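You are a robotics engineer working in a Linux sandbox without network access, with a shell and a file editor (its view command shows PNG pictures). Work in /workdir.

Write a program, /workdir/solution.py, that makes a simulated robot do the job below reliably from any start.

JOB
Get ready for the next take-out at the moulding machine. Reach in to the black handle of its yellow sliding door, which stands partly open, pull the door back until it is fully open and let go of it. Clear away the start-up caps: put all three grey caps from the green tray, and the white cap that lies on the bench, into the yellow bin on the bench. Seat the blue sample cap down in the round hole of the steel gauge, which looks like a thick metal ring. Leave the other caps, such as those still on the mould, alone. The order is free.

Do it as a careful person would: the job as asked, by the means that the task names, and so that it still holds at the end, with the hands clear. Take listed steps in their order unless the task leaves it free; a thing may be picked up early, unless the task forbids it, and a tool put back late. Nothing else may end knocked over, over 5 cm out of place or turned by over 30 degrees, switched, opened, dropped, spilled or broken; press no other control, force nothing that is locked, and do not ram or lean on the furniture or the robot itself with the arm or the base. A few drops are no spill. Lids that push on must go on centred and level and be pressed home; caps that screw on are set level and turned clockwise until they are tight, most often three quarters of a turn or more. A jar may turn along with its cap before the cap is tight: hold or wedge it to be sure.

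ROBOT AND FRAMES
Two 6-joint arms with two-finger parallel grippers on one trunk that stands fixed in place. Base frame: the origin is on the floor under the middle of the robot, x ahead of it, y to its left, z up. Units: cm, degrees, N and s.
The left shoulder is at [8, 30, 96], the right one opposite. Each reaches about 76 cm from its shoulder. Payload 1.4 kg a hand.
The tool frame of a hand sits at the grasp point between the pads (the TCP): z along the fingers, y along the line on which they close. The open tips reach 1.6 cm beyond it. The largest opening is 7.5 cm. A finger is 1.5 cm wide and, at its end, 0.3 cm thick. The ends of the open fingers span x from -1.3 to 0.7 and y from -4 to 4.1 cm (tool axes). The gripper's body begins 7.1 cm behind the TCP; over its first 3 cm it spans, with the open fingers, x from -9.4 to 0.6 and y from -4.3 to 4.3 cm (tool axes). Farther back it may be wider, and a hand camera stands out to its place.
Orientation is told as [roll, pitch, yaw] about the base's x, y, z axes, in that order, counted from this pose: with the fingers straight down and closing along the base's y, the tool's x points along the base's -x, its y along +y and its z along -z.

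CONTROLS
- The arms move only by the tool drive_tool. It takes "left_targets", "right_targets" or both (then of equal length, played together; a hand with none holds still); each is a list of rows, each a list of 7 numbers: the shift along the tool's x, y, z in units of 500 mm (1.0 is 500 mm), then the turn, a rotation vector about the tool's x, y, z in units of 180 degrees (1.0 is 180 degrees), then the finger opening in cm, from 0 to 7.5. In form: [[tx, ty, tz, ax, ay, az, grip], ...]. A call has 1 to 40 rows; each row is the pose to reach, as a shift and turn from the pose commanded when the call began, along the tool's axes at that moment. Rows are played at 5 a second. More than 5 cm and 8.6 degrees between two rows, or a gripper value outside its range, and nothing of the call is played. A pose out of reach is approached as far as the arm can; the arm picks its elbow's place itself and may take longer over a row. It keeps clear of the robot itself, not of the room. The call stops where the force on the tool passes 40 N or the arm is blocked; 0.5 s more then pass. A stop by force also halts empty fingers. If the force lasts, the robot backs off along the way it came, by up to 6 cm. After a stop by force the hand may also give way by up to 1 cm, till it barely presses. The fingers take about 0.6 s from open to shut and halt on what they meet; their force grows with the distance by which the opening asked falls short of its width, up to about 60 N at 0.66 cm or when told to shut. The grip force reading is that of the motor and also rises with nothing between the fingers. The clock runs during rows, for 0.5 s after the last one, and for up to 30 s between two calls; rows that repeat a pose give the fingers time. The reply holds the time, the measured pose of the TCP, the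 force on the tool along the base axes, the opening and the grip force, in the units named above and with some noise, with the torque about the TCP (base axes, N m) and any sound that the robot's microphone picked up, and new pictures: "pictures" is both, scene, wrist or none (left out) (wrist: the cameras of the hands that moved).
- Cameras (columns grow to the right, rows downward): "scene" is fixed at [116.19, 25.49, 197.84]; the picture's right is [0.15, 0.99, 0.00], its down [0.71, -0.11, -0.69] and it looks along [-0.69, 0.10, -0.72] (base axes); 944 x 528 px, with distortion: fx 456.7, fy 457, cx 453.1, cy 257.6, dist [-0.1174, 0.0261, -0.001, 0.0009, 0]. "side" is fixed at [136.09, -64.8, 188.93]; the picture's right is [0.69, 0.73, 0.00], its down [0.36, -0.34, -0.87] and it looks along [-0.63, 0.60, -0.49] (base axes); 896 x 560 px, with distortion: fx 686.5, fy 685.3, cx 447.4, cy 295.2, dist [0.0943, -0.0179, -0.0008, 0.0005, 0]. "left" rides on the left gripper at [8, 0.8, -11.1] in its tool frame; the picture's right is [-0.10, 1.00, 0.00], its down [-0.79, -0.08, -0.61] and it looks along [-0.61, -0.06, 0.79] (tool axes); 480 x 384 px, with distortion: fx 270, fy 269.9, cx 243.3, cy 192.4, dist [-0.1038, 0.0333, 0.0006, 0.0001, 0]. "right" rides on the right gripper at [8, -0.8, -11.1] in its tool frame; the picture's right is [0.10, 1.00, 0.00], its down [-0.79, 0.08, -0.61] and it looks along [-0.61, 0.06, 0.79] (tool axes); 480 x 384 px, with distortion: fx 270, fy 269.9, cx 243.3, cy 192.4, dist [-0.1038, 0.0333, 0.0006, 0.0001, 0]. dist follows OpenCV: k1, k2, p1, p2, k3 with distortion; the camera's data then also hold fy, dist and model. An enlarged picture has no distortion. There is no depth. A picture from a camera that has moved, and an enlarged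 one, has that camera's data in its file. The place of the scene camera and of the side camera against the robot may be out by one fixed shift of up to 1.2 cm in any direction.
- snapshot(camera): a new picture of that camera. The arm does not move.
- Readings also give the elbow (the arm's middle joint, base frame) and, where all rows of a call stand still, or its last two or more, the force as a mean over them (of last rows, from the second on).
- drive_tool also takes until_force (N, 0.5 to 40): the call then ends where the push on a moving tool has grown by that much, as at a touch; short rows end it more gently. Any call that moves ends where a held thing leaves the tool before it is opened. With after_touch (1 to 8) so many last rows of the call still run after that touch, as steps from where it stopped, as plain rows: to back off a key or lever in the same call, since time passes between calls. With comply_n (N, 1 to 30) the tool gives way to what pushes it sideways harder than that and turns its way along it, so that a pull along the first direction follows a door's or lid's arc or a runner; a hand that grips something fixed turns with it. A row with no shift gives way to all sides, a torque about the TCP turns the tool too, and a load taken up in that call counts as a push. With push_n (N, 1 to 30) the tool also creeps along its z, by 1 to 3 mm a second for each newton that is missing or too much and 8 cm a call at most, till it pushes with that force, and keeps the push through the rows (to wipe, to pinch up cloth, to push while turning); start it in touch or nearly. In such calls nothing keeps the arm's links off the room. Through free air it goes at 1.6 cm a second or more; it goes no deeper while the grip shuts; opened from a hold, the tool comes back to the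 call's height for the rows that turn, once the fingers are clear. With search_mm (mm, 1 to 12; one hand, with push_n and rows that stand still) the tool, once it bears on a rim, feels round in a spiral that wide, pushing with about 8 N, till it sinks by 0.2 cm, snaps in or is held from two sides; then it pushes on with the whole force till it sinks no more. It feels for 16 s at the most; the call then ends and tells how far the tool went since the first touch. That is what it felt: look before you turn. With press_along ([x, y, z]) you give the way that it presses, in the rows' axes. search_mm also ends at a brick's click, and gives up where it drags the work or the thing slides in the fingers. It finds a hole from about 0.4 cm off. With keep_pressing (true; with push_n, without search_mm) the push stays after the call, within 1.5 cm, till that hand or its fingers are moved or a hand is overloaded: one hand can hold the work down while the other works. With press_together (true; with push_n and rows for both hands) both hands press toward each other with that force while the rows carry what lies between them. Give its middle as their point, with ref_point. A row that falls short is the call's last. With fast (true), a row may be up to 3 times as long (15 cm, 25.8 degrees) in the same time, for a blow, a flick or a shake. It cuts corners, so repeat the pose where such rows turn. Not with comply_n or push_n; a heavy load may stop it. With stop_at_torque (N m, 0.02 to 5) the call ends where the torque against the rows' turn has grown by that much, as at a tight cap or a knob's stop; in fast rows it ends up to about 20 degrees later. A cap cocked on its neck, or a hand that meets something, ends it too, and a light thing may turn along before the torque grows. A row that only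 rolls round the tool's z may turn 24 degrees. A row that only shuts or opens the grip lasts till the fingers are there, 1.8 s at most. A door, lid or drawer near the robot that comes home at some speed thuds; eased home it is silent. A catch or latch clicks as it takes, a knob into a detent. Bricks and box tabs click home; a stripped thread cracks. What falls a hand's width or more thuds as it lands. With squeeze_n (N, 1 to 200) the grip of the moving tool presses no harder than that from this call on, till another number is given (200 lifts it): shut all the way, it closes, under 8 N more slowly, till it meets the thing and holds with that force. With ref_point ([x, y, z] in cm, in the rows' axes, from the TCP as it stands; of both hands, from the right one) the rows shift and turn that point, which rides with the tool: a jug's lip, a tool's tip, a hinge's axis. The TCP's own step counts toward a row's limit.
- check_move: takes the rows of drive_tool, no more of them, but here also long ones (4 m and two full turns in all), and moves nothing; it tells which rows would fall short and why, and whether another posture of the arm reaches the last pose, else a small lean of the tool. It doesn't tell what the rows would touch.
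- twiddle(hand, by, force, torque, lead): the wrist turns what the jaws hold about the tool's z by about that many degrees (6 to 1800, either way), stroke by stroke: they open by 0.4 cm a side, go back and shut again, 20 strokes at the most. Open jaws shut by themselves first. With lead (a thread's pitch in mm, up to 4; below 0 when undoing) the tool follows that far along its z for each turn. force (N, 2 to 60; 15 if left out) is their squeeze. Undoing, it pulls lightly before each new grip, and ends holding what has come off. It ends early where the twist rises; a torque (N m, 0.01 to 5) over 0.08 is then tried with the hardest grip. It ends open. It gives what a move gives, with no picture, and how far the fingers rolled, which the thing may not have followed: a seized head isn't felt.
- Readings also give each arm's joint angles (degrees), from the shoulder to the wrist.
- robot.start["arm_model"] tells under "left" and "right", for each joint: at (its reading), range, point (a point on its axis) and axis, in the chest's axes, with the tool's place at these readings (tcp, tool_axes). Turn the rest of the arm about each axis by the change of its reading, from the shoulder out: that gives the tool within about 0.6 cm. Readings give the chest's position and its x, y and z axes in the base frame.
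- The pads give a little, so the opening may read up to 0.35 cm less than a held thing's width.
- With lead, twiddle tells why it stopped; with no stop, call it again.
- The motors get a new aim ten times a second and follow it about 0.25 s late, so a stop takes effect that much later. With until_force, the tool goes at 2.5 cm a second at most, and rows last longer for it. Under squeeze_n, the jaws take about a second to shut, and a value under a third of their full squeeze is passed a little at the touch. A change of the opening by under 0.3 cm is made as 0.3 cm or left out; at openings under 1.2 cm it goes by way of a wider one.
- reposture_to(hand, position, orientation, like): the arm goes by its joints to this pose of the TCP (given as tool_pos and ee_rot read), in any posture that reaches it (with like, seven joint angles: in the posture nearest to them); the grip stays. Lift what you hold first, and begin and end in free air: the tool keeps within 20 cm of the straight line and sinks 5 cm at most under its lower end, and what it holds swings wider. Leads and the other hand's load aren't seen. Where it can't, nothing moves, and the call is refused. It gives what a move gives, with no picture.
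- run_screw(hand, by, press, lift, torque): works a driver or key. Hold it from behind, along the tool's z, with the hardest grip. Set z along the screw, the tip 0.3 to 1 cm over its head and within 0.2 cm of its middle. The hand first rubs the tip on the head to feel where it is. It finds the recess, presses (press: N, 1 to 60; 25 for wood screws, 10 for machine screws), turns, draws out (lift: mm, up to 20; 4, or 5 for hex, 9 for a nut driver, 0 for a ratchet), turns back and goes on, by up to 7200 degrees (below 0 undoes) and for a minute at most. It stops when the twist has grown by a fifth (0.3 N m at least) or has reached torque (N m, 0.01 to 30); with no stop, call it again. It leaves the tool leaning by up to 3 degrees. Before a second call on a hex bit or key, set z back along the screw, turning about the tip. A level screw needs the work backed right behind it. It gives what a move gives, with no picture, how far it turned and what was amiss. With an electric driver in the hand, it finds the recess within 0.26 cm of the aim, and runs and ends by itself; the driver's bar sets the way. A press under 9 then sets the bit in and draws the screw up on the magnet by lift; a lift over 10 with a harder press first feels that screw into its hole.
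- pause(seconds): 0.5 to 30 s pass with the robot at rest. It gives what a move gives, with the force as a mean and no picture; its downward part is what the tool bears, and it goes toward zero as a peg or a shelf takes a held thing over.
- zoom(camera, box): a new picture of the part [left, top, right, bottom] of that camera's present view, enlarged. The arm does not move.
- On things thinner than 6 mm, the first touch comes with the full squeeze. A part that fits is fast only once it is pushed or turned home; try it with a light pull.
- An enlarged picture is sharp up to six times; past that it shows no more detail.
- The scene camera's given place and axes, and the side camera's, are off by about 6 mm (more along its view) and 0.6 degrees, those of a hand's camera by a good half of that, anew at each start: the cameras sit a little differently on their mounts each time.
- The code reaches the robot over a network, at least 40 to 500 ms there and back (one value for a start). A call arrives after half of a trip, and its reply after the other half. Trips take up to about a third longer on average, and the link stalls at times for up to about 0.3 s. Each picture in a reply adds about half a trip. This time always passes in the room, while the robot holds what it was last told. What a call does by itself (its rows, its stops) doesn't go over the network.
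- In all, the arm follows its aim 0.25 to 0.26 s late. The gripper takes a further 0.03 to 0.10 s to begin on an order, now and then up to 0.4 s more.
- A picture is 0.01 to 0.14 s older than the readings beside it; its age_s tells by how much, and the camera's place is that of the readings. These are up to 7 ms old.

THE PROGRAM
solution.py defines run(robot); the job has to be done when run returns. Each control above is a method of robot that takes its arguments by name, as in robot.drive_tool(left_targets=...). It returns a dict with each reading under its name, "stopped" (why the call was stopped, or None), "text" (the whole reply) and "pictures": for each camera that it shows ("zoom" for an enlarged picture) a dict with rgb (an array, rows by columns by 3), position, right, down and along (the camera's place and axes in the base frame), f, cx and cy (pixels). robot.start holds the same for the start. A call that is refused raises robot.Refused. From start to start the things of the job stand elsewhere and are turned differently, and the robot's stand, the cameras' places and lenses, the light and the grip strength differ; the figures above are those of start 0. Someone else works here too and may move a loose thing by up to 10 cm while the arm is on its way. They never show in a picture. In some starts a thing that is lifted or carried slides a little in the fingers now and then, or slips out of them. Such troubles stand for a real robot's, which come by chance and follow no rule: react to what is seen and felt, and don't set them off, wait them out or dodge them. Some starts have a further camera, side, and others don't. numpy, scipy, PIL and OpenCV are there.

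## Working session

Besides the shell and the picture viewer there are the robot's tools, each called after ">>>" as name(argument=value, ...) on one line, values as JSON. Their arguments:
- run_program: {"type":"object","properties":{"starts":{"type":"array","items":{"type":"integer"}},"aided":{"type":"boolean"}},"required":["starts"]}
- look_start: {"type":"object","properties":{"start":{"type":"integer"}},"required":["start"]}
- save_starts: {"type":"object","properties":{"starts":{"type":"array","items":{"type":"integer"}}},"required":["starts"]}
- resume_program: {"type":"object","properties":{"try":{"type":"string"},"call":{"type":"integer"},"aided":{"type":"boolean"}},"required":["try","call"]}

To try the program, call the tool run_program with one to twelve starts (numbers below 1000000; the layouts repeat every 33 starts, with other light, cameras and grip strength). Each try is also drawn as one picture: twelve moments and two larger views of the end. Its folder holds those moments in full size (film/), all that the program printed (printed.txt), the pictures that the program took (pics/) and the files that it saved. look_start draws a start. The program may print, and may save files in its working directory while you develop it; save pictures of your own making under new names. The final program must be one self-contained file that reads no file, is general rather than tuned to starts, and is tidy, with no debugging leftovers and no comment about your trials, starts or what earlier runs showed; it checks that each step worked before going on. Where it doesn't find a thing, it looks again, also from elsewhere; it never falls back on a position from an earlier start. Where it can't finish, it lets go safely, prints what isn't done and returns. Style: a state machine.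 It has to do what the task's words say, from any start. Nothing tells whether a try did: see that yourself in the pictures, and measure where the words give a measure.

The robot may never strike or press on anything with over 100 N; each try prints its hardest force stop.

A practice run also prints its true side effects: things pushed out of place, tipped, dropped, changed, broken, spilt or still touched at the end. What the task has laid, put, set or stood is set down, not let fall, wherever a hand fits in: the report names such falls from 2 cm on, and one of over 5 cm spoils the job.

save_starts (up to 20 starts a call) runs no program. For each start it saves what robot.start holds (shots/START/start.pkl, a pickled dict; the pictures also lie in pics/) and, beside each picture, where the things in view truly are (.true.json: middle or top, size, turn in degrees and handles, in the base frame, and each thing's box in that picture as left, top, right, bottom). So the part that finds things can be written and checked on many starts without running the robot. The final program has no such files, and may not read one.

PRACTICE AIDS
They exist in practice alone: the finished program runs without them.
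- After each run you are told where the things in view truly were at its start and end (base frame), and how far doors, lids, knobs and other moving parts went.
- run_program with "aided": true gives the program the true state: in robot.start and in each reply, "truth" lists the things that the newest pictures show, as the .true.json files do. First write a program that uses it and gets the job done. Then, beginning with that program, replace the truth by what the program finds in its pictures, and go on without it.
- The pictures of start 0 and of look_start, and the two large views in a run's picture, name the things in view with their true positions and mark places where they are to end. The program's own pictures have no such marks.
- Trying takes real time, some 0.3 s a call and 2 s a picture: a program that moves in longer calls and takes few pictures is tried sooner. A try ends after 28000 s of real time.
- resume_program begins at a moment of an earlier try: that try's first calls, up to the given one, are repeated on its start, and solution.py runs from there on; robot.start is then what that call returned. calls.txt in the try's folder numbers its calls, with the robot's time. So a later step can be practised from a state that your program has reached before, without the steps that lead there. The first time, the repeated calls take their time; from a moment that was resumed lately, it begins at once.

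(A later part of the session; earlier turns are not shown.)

View /workdir/runs/036_start352/film.png

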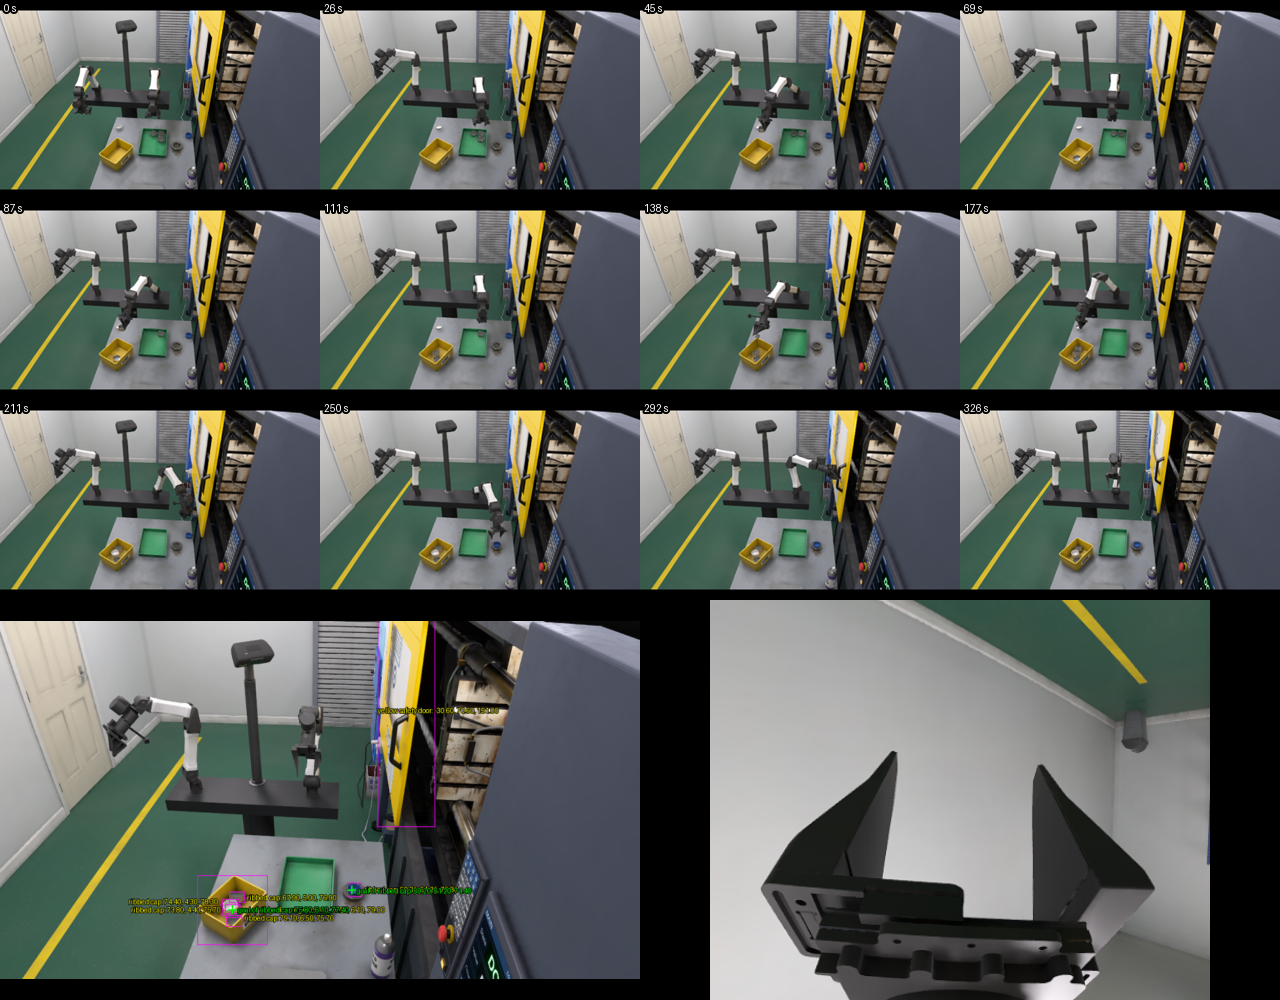

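>>> run_program(starts=[353,354,355,356,357,358,359,360,361,362,365,372], aided=false)

```text
start 353: the program ran to its end; ended at 346 s after 163 calls; force stops 0; side effects: none; picture: runs/037_start353/film.png
truly, at the start (base frame, cm): yellow safety door middle [1.4, 70.6, 151.0], slid to 50.0 (shut 0.0, open 82.0); ribbed cap middle [38.5, 37.5, 75.7], turned 0.0 degrees; yellow regrind bin middle [60.1, 4.5, 79.0], turned -81.0 degrees; ribbed cap middle [45.0, 37.8, 75.7], turned 40.0 degrees; ribbed cap middle [38.7, 31.0, 75.7], turned 80.0 degrees; ribbed cap middle [38.6, 54.3, 75.3], turned -98.0 degrees; bore of the cup gauge top [50.5, 51.0, 74.4], turned 0.0 degrees; ribbed cap middle [42.8, 3.8, 75.3], turned 80.0 degrees; green cap tray middle [48.5, 32.0, 75.7], turned 0.0 degrees; cup gauge middle [50.5, 51.0, 75.0], turned 0.0 degrees; left bench drawer middle [60.0, 8.3, 61.6], slid to 0.0 (shut 0.0, open 36.0)
truly, at the end (base frame, cm): yellow safety door middle [-30.6, 70.6, 151.0], slid to 82.0 (shut 0.0, open 82.0); ribbed cap middle [55.3, 10.4, 75.7], turned -41.0 degrees; yellow regrind bin middle [60.1, 4.5, 79.0], turned -81.0 degrees; ribbed cap middle [63.4, 11.3, 75.7], turned -50.0 degrees; ribbed cap middle [55.9, 4.7, 75.7], turned 73.0 degrees; ribbed cap middle [50.5, 50.8, 75.8], turned -123.0 degrees; bore of the cup gauge top [50.5, 50.8, 74.4], turned 0.0 degrees; ribbed cap middle [57.8, -2.1, 75.7], turned 121.0 degrees; green cap tray middle [48.5, 32.0, 75.7], turned 0.0 degrees
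truly, parts that move: yellow safety door slides from 0 (shut) to 820 (open) mm: 500 at the start, 500 to 820 on the way, 820 at the end; left bench drawer slides from 0 (shut) to 360 (open) mm: 0 at the start, 0 to 0 on the way, 0 at the end; bench scale tare button slides from 0 (shut) to 2 (open) mm: -0 at the start, -0 to -0 on the way, -0 at the end
Setback in pick_start_up_cap: the cap is no longer at its place

start 354: the program ran to its end; ended at 310 s after 151 calls; force stops 0; side effects: none; picture: runs/037_start354/film.png
truly, at the start (base frame, cm): yellow safety door middle [1.4, 70.6, 151.0], slid to 50.0 (shut 0.0, open 82.0); ribbed cap middle [45.9, 37.5, 75.7], turned 0.0 degrees; yellow regrind bin middle [57.6, 8.9, 79.0], turned 179.0 degrees; ribbed cap middle [52.4, 37.8, 75.7], turned 40.0 degrees; ribbed cap middle [46.1, 31.0, 75.7], turned 80.0 degrees; ribbed cap middle [48.0, 51.7, 75.3], turned -26.0 degrees; bore of the cup gauge top [57.9, 51.0, 74.4], turned 0.0 degrees; ribbed cap middle [35.8, 20.5, 75.3], turned -165.0 degrees; green cap tray middle [55.9, 32.0, 75.7], turned 0.0 degrees; cup gauge middle [57.9, 51.0, 75.0], turned 0.0 degrees; left bench drawer middle [60.0, 8.3, 61.6], slid to 0.0 (shut 0.0, open 36.0)
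truly, at the end (base frame, cm): yellow safety door middle [-30.6, 70.6, 151.0], slid to 82.0 (shut 0.0, open 82.0); ribbed cap middle [51.3, 7.2, 75.7], turned -16.0 degrees; yellow regrind bin middle [57.6, 8.9, 79.0], turned 179.0 degrees; ribbed cap middle [51.9, 13.4, 75.7], turned 28.0 degrees; ribbed cap middle [63.9, 12.7, 75.7], turned -1.0 degrees; ribbed cap middle [57.9, 50.6, 75.8], turned -41.0 degrees; bore of the cup gauge top [57.9, 50.6, 74.4], turned 1.0 degrees; ribbed cap middle [57.8, 12.7, 75.7], turned -155.0 degrees; green cap tray middle [55.9, 32.0, 75.7], turned 0.0 degrees
truly, parts that move: yellow safety door slides from 0 (shut) to 820 (open) mm: 500 at the start, 500 to 820 on the way, 820 at the end; left bench drawer slides from 0 (shut) to 360 (open) mm: 0 at the start, 0 to 0 on the way, 0 at the end; mould cleaner spray button slides from 0 (shut) to 3 (open) mm: -0 at the start, -0 to -0 on the way, -0 at the end

start 355: the program ran to its end; ended at 399 s after 167 calls; force stops 0; side effects: none; picture: runs/037_start355/film.png
truly, at the start (base frame, cm): yellow safety door middle [26.4, 45.6, 151.0], slid to 50.0 (shut 0.0, open 82.0); ribbed cap middle [56.4, 12.5, 75.7], turned 0.0 degrees; yellow regrind bin middle [74.9, -23.4, 79.0], turned 8.0 degrees; ribbed cap middle [62.9, 12.8, 75.7], turned 40.0 degrees; ribbed cap middle [56.6, 6.0, 75.7], turned 80.0 degrees; ribbed cap middle [64.7, 35.7, 75.3], turned -86.0 degrees; bore of the cup gauge top [68.4, 26.0, 74.4], turned 0.0 degrees; ribbed cap middle [57.7, -17.7, 75.3], turned 162.0 degrees; cup gauge middle [68.4, 26.0, 75.0], turned 0.0 degrees; green cap tray middle [66.4, 7.0, 75.7], turned 0.0 degrees
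truly, at the end (base frame, cm): yellow safety door middle [-5.6, 45.6, 151.0], slid to 82.0 (shut 0.0, open 82.0); ribbed cap middle [72.2, -26.4, 75.7], turned -31.0 degrees; yellow regrind bin middle [74.9, -23.4, 79.0], turned 8.0 degrees; ribbed cap middle [79.0, -20.2, 75.7], turned -142.0 degrees; ribbed cap middle [71.8, -19.9, 75.7], turned 60.0 degrees; ribbed cap middle [68.4, 26.2, 75.8], turned -145.0 degrees; bore of the cup gauge top [68.3, 26.2, 74.4], turned 0.0 degrees; ribbed cap middle [79.8, -26.6, 75.7], turned -68.0 degrees
truly, parts that move: yellow safety door slides from 0 (shut) to 820 (open) mm: 500 at the start, 500 to 820 on the way, 820 at the end; left bench drawer slides from 0 (shut) to 360 (open) mm: 0 at the start, 0 to 0 on the way, 0 at the end

start 356: the program ran to its end; ended at 323 s after 154 calls; force stops 0; side effects: none; picture: runs/037_start356/film.png
truly, at the start (base frame, cm): yellow safety door middle [1.4, 70.6, 151.0], slid to 50.0 (shut 0.0, open 82.0); ribbed cap middle [37.8, 37.5, 75.7], turned 0.0 degrees; yellow regrind bin middle [59.0, 5.4, 79.0], turned 87.0 degrees; ribbed cap middle [44.3, 37.8, 75.7], turned 40.0 degrees; ribbed cap middle [38.0, 31.0, 75.7], turned 80.0 degrees; ribbed cap middle [31.4, 48.8, 75.3], turned 173.0 degrees; bore of the cup gauge top [49.8, 51.0, 74.4], turned 0.0 degrees; ribbed cap middle [30.5, 13.9, 75.3], turned -172.0 degrees; green cap tray middle [47.8, 32.0, 75.7], turned 0.0 degrees; cup gauge middle [49.8, 51.0, 75.0], turned 0.0 degrees; left bench drawer middle [60.0, 8.3, 61.6], slid to 0.0 (shut 0.0, open 36.0)
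truly, at the end (base frame, cm): yellow safety door middle [-30.6, 70.6, 151.0], slid to 82.0 (shut 0.0, open 82.0); ribbed cap middle [55.1, 0.0, 75.7], turned -19.0 degrees; yellow regrind bin middle [59.0, 5.4, 79.0], turned 87.0 degrees; ribbed cap middle [55.3, 6.6, 75.7], turned 47.0 degrees; ribbed cap middle [55.7, 12.3, 75.7], turned 73.0 degrees; ribbed cap middle [49.7, 51.1, 75.8], turned 174.0 degrees; bore of the cup gauge top [49.7, 51.1, 74.4], turned 0.0 degrees; ribbed cap middle [63.3, 11.5, 75.7], turned 160.0 degrees; green cap tray middle [47.8, 32.0, 75.7], turned 0.0 degrees
truly, parts that move: yellow safety door slides from 0 (shut) to 820 (open) mm: 500 at the start, 500 to 820 on the way, 820 at the end; left bench drawer slides from 0 (shut) to 360 (open) mm: 0 at the start, 0 to 0 on the way, 0 at the end; bench scale tare button slides from 0 (shut) to 2 (open) mm: -0 at the start, -0 to -0 on the way, -0 at the end

start 357: the program ran to its end; ended at 384 s after 157 calls; force stops 0; side effects: none; picture: runs/037_start357/film.png
truly, at the start (base frame, cm): yellow safety door middle [1.4, 65.6, 151.0], slid to 50.0 (shut 0.0, open 82.0); ribbed cap middle [31.1, 32.5, 75.7], turned 0.0 degrees; yellow regrind bin middle [59.9, -0.3, 79.0], turned 160.0 degrees; ribbed cap middle [37.6, 32.8, 75.7], turned 40.0 degrees; ribbed cap middle [31.3, 26.0, 75.7], turned 80.0 degrees; ribbed cap middle [39.0, 56.6, 75.3], turned 97.0 degrees; bore of the cup gauge top [43.1, 46.0, 74.4], turned 0.0 degrees; ribbed cap middle [31.4, -1.6, 75.3], turned 42.0 degrees; green cap tray middle [41.1, 27.0, 75.7], turned 0.0 degrees; cup gauge middle [43.1, 46.0, 75.0], turned 0.0 degrees; left bench drawer middle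 [60.0, 3.3, 61.6], slid to 0.0 (shut 0.0, open 36.0)
truly, at the end (base frame, cm): yellow safety door middle [-30.6, 65.6, 151.0], slid to 82.0 (shut 0.0, open 82.0); ribbed cap middle [60.1, 2.2, 76.9], turned -22.0 degrees; yellow regrind bin middle [59.9, -0.3, 79.0], turned 160.0 degrees; ribbed cap middle [54.2, 0.1, 75.7], turned 4.0 degrees; ribbed cap middle [66.0, 2.4, 75.7], turned -50.0 degrees; ribbed cap middle [43.1, 45.7, 75.8], turned 17.0 degrees; bore of the cup gauge top [43.1, 45.7, 74.4], turned 1.0 degrees; ribbed cap middle [55.0, 5.8, 75.7], turned 70.0 degrees; green cap tray middle [41.1, 27.0, 75.7], turned 0.0 degrees; cup gauge middle [43.1, 45.7, 75.0], turned 1.0 degrees
truly, parts that move: yellow safety door slides from 0 (shut) to 820 (open) mm: 500 at the start, 500 to 820 on the way, 820 at the end; left bench drawer slides from 0 (shut) to 360 (open) mm: 0 at the start, 0 to 0 on the way, 0 at the end; bench scale tare button slides from 0 (shut) to 2 (open) mm: -0 at the start, -0 to -0 on the way, -0 at the end

start 358: the program ran to its end; ended at 385 s after 161 calls; force stops 0; side effects: none; picture: runs/037_start358/film.png
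truly, at the start (base frame, cm): yellow safety door middle [21.4, 60.6, 151.0], slid to 50.0 (shut 0.0, open 82.0); ribbed cap middle [51.5, 27.5, 75.7], turned 0.0 degrees; yellow regrind bin middle [64.8, -5.4, 79.0], turned 3.0 degrees; ribbed cap middle [58.0, 27.8, 75.7], turned 40.0 degrees; ribbed cap middle [51.7, 21.0, 75.7], turned 80.0 degrees; ribbed cap middle [49.2, 45.6, 75.3], turned 13.0 degrees; bore of the cup gauge top [63.5, 41.0, 74.4], turned 0.0 degrees; ribbed cap middle [47.8, 4.2, 75.3], turned 66.0 degrees; green cap tray middle [61.5, 22.0, 75.7], turned 0.0 degrees; cup gauge middle [63.5, 41.0, 75.0], turned 0.0 degrees
truly, at the end (base frame, cm): yellow safety door middle [-10.6, 60.6, 151.0], slid to 82.0 (shut 0.0, open 82.0); ribbed cap middle [61.5, -10.3, 75.7], turned 1.0 degrees; yellow regrind bin middle [64.8, -5.4, 79.0], turned 3.0 degrees; ribbed cap middle [60.8, -3.5, 75.7], turned 43.0 degrees; ribbed cap middle [67.8, -7.9, 75.7], turned 121.0 degrees; ribbed cap middle [63.4, 41.2, 75.8], turned 18.0 degrees; bore of the cup gauge top [63.3, 41.2, 74.4], turned -1.0 degrees; ribbed cap middle [67.5, -0.5, 75.7], turned -33.0 degrees
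truly, parts that move: yellow safety door slides from 0 (shut) to 820 (open) mm: 500 at the start, 500 to 820 on the way, 820 at the end; left bench drawer slides from 0 (shut) to 360 (open) mm: 0 at the start, 0 to 0 on the way, 0 at the end

start 359: the program ran to its end; ended at 471 s after 198 calls; force stops 0; side effects: none; picture: runs/037_start359/film.png
truly, at the start (base frame, cm): yellow safety door middle [21.4, 60.6, 151.0], slid to 50.0 (shut 0.0, open 82.0); ribbed cap middle [62.0, 20.4, 75.7], turned 0.0 degrees; yellow regrind bin middle [73.6, -7.1, 79.0], turned -4.0 degrees; ribbed cap middle [68.5, 20.7, 75.7], turned 40.0 degrees; ribbed cap middle [62.2, 13.9, 75.7], turned 80.0 degrees; ribbed cap middle [61.5, 47.4, 75.3], turned -45.0 degrees; bore of the cup gauge top [74.0, 33.9, 74.4], turned 0.0 degrees; ribbed cap middle [50.0, -13.9, 75.3], turned 0.0 degrees; cup gauge middle [74.0, 33.9, 75.0], turned 0.0 degrees; green cap tray middle [72.0, 14.9, 75.7], turned 0.0 degrees
truly, at the end (base frame, cm): yellow safety door middle [-10.6, 60.6, 151.0], slid to 82.0 (shut 0.0, open 82.0); ribbed cap middle [75.0, -11.8, 75.7], turned 51.0 degrees; yellow regrind bin middle [73.6, -7.1, 79.0], turned -4.0 degrees; ribbed cap middle [71.3, -10.0, 78.3], turned -11.0 degrees; ribbed cap middle [71.7, -5.3, 75.7], turned 23.0 degrees; ribbed cap middle [73.7, 34.4, 75.8], turned -44.0 degrees; bore of the cup gauge top [73.7, 34.4, 74.4], turned 0.0 degrees; ribbed cap middle [73.2, -2.4, 78.2], turned -4.0 degrees
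truly, parts that move: yellow safety door slides from 0 (shut) to 820 (open) mm: 500 at the start, 500 to 820 on the way, 820 at the end; left bench drawer slides from 0 (shut) to 360 (open) mm: 0 at the start, 0 to 0 on the way, 0 at the end

start 360: the program ran to its end; ended at 369 s after 161 calls; force stops 0; side effects: none; picture: runs/037_start360/film.png
truly, at the start (base frame, cm): yellow safety door middle [1.4, 70.6, 151.0], slid to 50.0 (shut 0.0, open 82.0); ribbed cap middle [46.5, 37.5, 75.7], turned 0.0 degrees; yellow regrind bin middle [61.5, 2.9, 79.0], turned -165.0 degrees; ribbed cap middle [53.0, 37.8, 75.7], turned 40.0 degrees; ribbed cap middle [46.7, 31.0, 75.7], turned 80.0 degrees; ribbed cap middle [34.1, 53.7, 75.3], turned -7.0 degrees; bore of the cup gauge top [58.5, 51.0, 74.4], turned 0.0 degrees; ribbed cap middle [37.1, 11.3, 75.3], turned 16.0 degrees; green cap tray middle [56.5, 32.0, 75.7], turned 0.0 degrees; cup gauge middle [58.5, 51.0, 75.0], turned 0.0 degrees; left bench drawer middle [60.0, 8.3, 61.6], slid to 0.0 (shut 0.0, open 36.0)
truly, at the end (base frame, cm): yellow safety door middle [-30.6, 70.6, 151.0], slid to 82.0 (shut 0.0, open 82.0); ribbed cap middle [65.5, 8.0, 75.7], turned -88.0 degrees; yellow regrind bin middle [61.5, 2.9, 79.0], turned -165.0 degrees; ribbed cap middle [55.5, 5.1, 75.7], turned 41.0 degrees; ribbed cap middle [57.5, -1.3, 75.7], turned 82.0 degrees; ribbed cap middle [58.1, 51.4, 75.8], turned -14.0 degrees; bore of the cup gauge top [58.1, 51.4, 74.4], turned 0.0 degrees; ribbed cap middle [61.6, 2.7, 75.7], turned -11.0 degrees
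truly, parts that move: yellow safety door slides from 0 (shut) to 820 (open) mm: 500 at the start, 500 to 820 on the way, 820 at the end; left bench drawer slides from 0 (shut) to 360 (open) mm: 0 at the start, 0 to 0 on the way, 0 at the end; mould cleaner spray button slides from 0 (shut) to 3 (open) mm: -0 at the start, -0 to -0 on the way, -0 at the end

start 361: the program ran to its end; ended at 312 s after 150 calls; force stops 0; side effects: none; picture: runs/037_start361/film.png
truly, at the start (base frame, cm): yellow safety door middle [1.4, 70.6, 151.0], slid to 50.0 (shut 0.0, open 82.0); ribbed cap middle [46.5, 37.5, 75.7], turned 0.0 degrees; yellow regrind bin middle [63.6, 6.3, 79.0], turned 19.0 degrees; ribbed cap middle [53.0, 37.8, 75.7], turned 40.0 degrees; ribbed cap middle [46.7, 31.0, 75.7], turned 80.0 degrees; ribbed cap middle [36.3, 39.3, 75.3], turned 153.0 degrees; bore of the cup gauge top [58.5, 51.0, 74.4], turned 0.0 degrees; ribbed cap middle [29.7, 13.8, 75.3], turned 150.0 degrees; green cap tray middle [56.5, 32.0, 75.7], turned 0.0 degrees; cup gauge middle [58.5, 51.0, 75.0], turned 0.0 degrees; left bench drawer middle [60.0, 8.3, 61.6], slid to 0.0 (shut 0.0, open 36.0)
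truly, at the end (base frame, cm): yellow safety door middle [-30.6, 70.6, 151.0], slid to 82.0 (shut 0.0, open 82.0); ribbed cap middle [68.5, 11.2, 75.7], turned -82.0 degrees; yellow regrind bin middle [63.6, 6.3, 79.0], turned 19.0 degrees; ribbed cap middle [57.1, 7.5, 75.7], turned 49.0 degrees; ribbed cap middle [59.3, 0.9, 75.7], turned 94.0 degrees; ribbed cap middle [58.4, 51.1, 75.8], turned 170.0 degrees; bore of the cup gauge top [58.4, 51.1, 74.4], turned 0.0 degrees; ribbed cap middle [62.8, 7.5, 75.7], turned 142.0 degrees
truly, parts that move: yellow safety door slides from 0 (shut) to 820 (open) mm: 500 at the start, 500 to 820 on the way, 820 at the end; left bench drawer slides from 0 (shut) to 360 (open) mm: 0 at the start, 0 to 0 on the way, 0 at the end; mould cleaner spray button slides from 0 (shut) to 3 (open) mm: -0 at the start, -0 to -0 on the way, -0 at the end

start 362: the program ran to its end; ended at 405 s after 155 calls; force stops 0; side effects: none; picture: runs/037_start362/film.png
truly, at the start (base frame, cm): yellow safety door middle [6.4, 70.6, 151.0], slid to 50.0 (shut 0.0, open 82.0); ribbed cap middle [47.0, 26.2, 75.7], turned 0.0 degrees; yellow regrind bin middle [63.0, -1.3, 79.0], turned 0.0 degrees; ribbed cap middle [53.5, 26.5, 75.7], turned 40.0 degrees; ribbed cap middle [47.2, 19.7, 75.7], turned 80.0 degrees; ribbed cap middle [47.3, 45.4, 75.3], turned -168.0 degrees; bore of the cup gauge top [59.0, 39.7, 74.4], turned 0.0 degrees; ribbed cap middle [46.1, 2.2, 75.3], turned 153.0 degrees; green cap tray middle [57.0, 20.7, 75.7], turned 0.0 degrees; cup gauge middle [59.0, 39.7, 75.0], turned 0.0 degrees; left bench drawer middle [65.0, 8.3, 61.6], slid to 0.0 (shut 0.0, open 36.0)
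truly, at the end (base frame, cm): yellow safety door middle [-25.6, 70.6, 151.0], slid to 82.0 (shut 0.0, open 82.0); ribbed cap middle [67.6, -3.9, 75.7], turned 33.0 degrees; yellow regrind bin middle [63.0, -1.3, 79.0], turned 0.0 degrees; ribbed cap middle [59.1, 1.6, 75.7], turned 45.0 degrees; ribbed cap middle [58.9, -4.8, 75.7], turned 81.0 degrees; ribbed cap middle [58.8, 40.0, 75.8], turned -163.0 degrees; bore of the cup gauge top [58.8, 40.0, 74.4], turned -1.0 degrees; ribbed cap middle [66.2, 1.7, 75.7], turned 107.0 degrees
truly, parts that move: yellow safety door slides from 0 (shut) to 820 (open) mm: 500 at the start, 500 to 820 on the way, 820 at the end; left bench drawer slides from 0 (shut) to 360 (open) mm: 0 at the start, 0 to 0 on the way, 0 at the end; bench scale tare button slides from 0 (shut) to 2 (open) mm: -0 at the start, -0 to -0 on the way, -0 at the end

start 365: the program ran to its end; ended at 397 s after 155 calls; force stops 0; side effects: none; picture: runs/037_start365/film.png
truly, at the start (base frame, cm): yellow safety door middle [6.4, 55.6, 151.0], slid to 50.0 (shut 0.0, open 82.0); ribbed cap middle [47.0, 17.7, 75.7], turned 0.0 degrees; yellow regrind bin middle [73.5, -14.5, 79.0], turned 171.0 degrees; ribbed cap middle [53.5, 18.0, 75.7], turned 40.0 degrees; ribbed cap middle [47.2, 11.2, 75.7], turned 80.0 degrees; ribbed cap middle [41.7, 30.4, 75.3], turned 23.0 degrees; bore of the cup gauge top [59.0, 31.2, 74.4], turned 0.0 degrees; ribbed cap middle [34.7, -4.9, 75.3], turned -166.0 degrees; cup gauge middle [59.0, 31.2, 75.0], turned 0.0 degrees; green cap tray middle [57.0, 12.2, 75.7], turned 0.0 degrees; left bench drawer middle [65.0, -6.7, 61.6], slid to 0.0 (shut 0.0, open 36.0)
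truly, at the end (base frame, cm): yellow safety door middle [-25.6, 55.6, 151.0], slid to 82.0 (shut 0.0, open 82.0); ribbed cap middle [70.3, -10.1, 78.3], turned -40.0 degrees; yellow regrind bin middle [73.5, -14.5, 79.0], turned 171.0 degrees; ribbed cap middle [71.0, -12.3, 75.7], turned -19.0 degrees; ribbed cap middle [72.6, -17.7, 75.7], turned 104.0 degrees; ribbed cap middle [58.8, 31.7, 75.8], turned 38.0 degrees; bore of the cup gauge top [58.7, 31.7, 74.4], turned -1.0 degrees; ribbed cap middle [70.1, -17.9, 78.3], turned 131.0 degrees
truly, parts that move: yellow safety door slides from 0 (shut) to 820 (open) mm: 500 at the start, 500 to 820 on the way, 820 at the end; left bench drawer slides from 0 (shut) to 360 (open) mm: 0 at the start, 0 to 0 on the way, 0 at the end; bench scale tare button slides from 0 (shut) to 2 (open) mm: -0 at the start, -0 to -0 on the way, -0 at the end; mould cleaner spray button slides from 0 (shut) to 3 (open) mm: -0 at the start, -0 to -0 on the way, -0 at the end

start 372: the program ran to its end; ended at 393 s after 170 calls; force stops 0; side effects: ribbed cap was let fall 3 cm into its place; picture: runs/037_start372/film.png
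truly, at the start (base frame, cm): yellow safety door middle [26.4, 45.6, 151.0], slid to 50.0 (shut 0.0, open 82.0); ribbed cap middle [60.2, 12.5, 75.7], turned 0.0 degrees; yellow regrind bin middle [76.3, -20.8, 79.0], turned -55.0 degrees; ribbed cap middle [66.7, 12.8, 75.7], turned 40.0 degrees; ribbed cap middle [60.4, 6.0, 75.7], turned 80.0 degrees; ribbed cap middle [54.7, 36.2, 75.3], turned 42.0 degrees; bore of the cup gauge top [72.2, 26.0, 74.4], turned 0.0 degrees; ribbed cap middle [57.4, -22.6, 75.3], turned 160.0 degrees; cup gauge middle [72.2, 26.0, 75.0], turned 0.0 degrees; green cap tray middle [70.2, 7.0, 75.7], turned 0.0 degrees
truly, at the end (base frame, cm): yellow safety door middle [-5.6, 45.6, 151.0], slid to 82.0 (shut 0.0, open 82.0); ribbed cap middle [73.4, -14.8, 77.1], turned 9.0 degrees; yellow regrind bin middle [76.2, -20.8, 79.0], turned -55.0 degrees; ribbed cap middle [77.8, -25.2, 75.7], turned 26.0 degrees; ribbed cap middle [73.8, -19.8, 75.7], turned 102.0 degrees; ribbed cap middle [72.1, 25.8, 75.8], turned -32.0 degrees; bore of the cup gauge top [72.1, 25.8, 74.4], turned 0.0 degrees; ribbed cap middle [77.3, -24.3, 78.3], turned 168.0 degrees
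truly, parts that move: yellow safety door slides from 0 (shut) to 820 (open) mm: 500 at the start, 500 to 820 on the way, 820 at the end; left bench drawer slides from 0 (shut) to 360 (open) mm: 0 at the start, 0 to 0 on the way, 0 at the end
```

```bash
cd /workdir && cmp solution.py /tmp/sol_v3_ok.py && echo "same as validated copy"; ls -l --time-style=full-iso solution.py; python3 -m py_compile solution.py && echo compiles; grep -nE "open\(|pickle|truth|imwrite|imread|np\.load|np\.save|\.save\(" solution.py | head; ls -d --time-style=full-iso -l */ | tail -20
```

```text
same as validated copy
-rw-r--r-- 1 agent agent 106407 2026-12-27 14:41:49.611298426 +0000 solution.py
compiles
1233:    def open(self, gap):
1743:        self.arm.open(self.grip.released)
1777:            self.arm.open(min(self.arm.gap + 1.5, WIDEST))
2049:        self.arm.open(WIDEST)
2107:            self.arm.open(HANDLE_OPENING)
drwxr-xr-x   2 agent agent 4096 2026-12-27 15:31:14.982807714 +0000 __pycache__/
drwxr-xr-x   2 agent agent 4096 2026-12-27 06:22:35.929001280 +0000 parts/
drwxr-xr-x   2 agent agent 4096 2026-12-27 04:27:23.276709716 +0000 pics/
drwxr-xr-x 177 agent agent 4096 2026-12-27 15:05:56.450325701 +0000 runs/
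drwxr-xr-x  35 agent agent 4096 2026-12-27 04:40:33.244743035 +0000 shots/
drwxr-xr-x   3 agent agent 4096 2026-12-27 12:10:02.421880550 +0000 src/
drwxr-xr-x   3 agent agent 4096 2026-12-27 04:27:23.253507311 +0000 start0/
drwxr-xr-x   2 agent agent 4096 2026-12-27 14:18:47.870206397 +0000 v/
```

```bash
cd /workdir && for f in $(find . -name printed.txt | grep -E "03[67]" | sort); do echo "== $f: $(grep -ciE 'setback|no longer|not done|slip' $f) flagged; last: $(tail -n 1 $f | cut -c1-120)"; done
```

```text
== ./runs/036_start342/printed.txt: 0 flagged; last: 
== ./runs/036_start343/printed.txt: 0 flagged; last: 
== ./runs/036_start344/printed.txt: 0 flagged; last: 
== ./runs/036_start345/printed.txt: 0 flagged; last: 
== ./runs/036_start346/printed.txt: 0 flagged; last: 
== ./runs/036_start347/printed.txt: 0 flagged; last: 
== ./runs/036_start348/printed.txt: 0 flagged; last: 
== ./runs/036_start349/printed.txt: 1 flagged; last: Setback in pick_start_up_cap: the cap is no longer at its place
== ./runs/036_start350/printed.txt: 0 flagged; last: 
== ./runs/036_start351/printed.txt: 0 flagged; last: 
== ./runs/036_start352/printed.txt: 0 flagged; last: 
== ./runs/036_start385/printed.txt: 0 flagged; last: 
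== ./runs/037_start353/printed.txt: 1 flagged; last: Setback in pick_start_up_cap: the cap is no longer at its place
== ./runs/037_start354/printed.txt: 0 flagged; last: 
== ./runs/037_start355/printed.txt: 0 flagged; last: 
== ./runs/037_start356/printed.txt: 0 flagged; last: 
== ./runs/037_start357/printed.txt: 0 flagged; last: 
== ./runs/037_start358/printed.txt: 0 flagged; last: 
== ./runs/037_start359/printed.txt: 0 flagged; last: 
== ./runs/037_start360/printed.txt: 0 flagged; last: 
== ./runs/037_start361/printed.txt: 0 flagged; last: 
== ./runs/037_start362/printed.txt: 0 flagged; last: 
== ./runs/037_start365/printed.txt: 0 flagged; last: 
== ./runs/037_start372/printed.txt: 0 flagged; last: 
```

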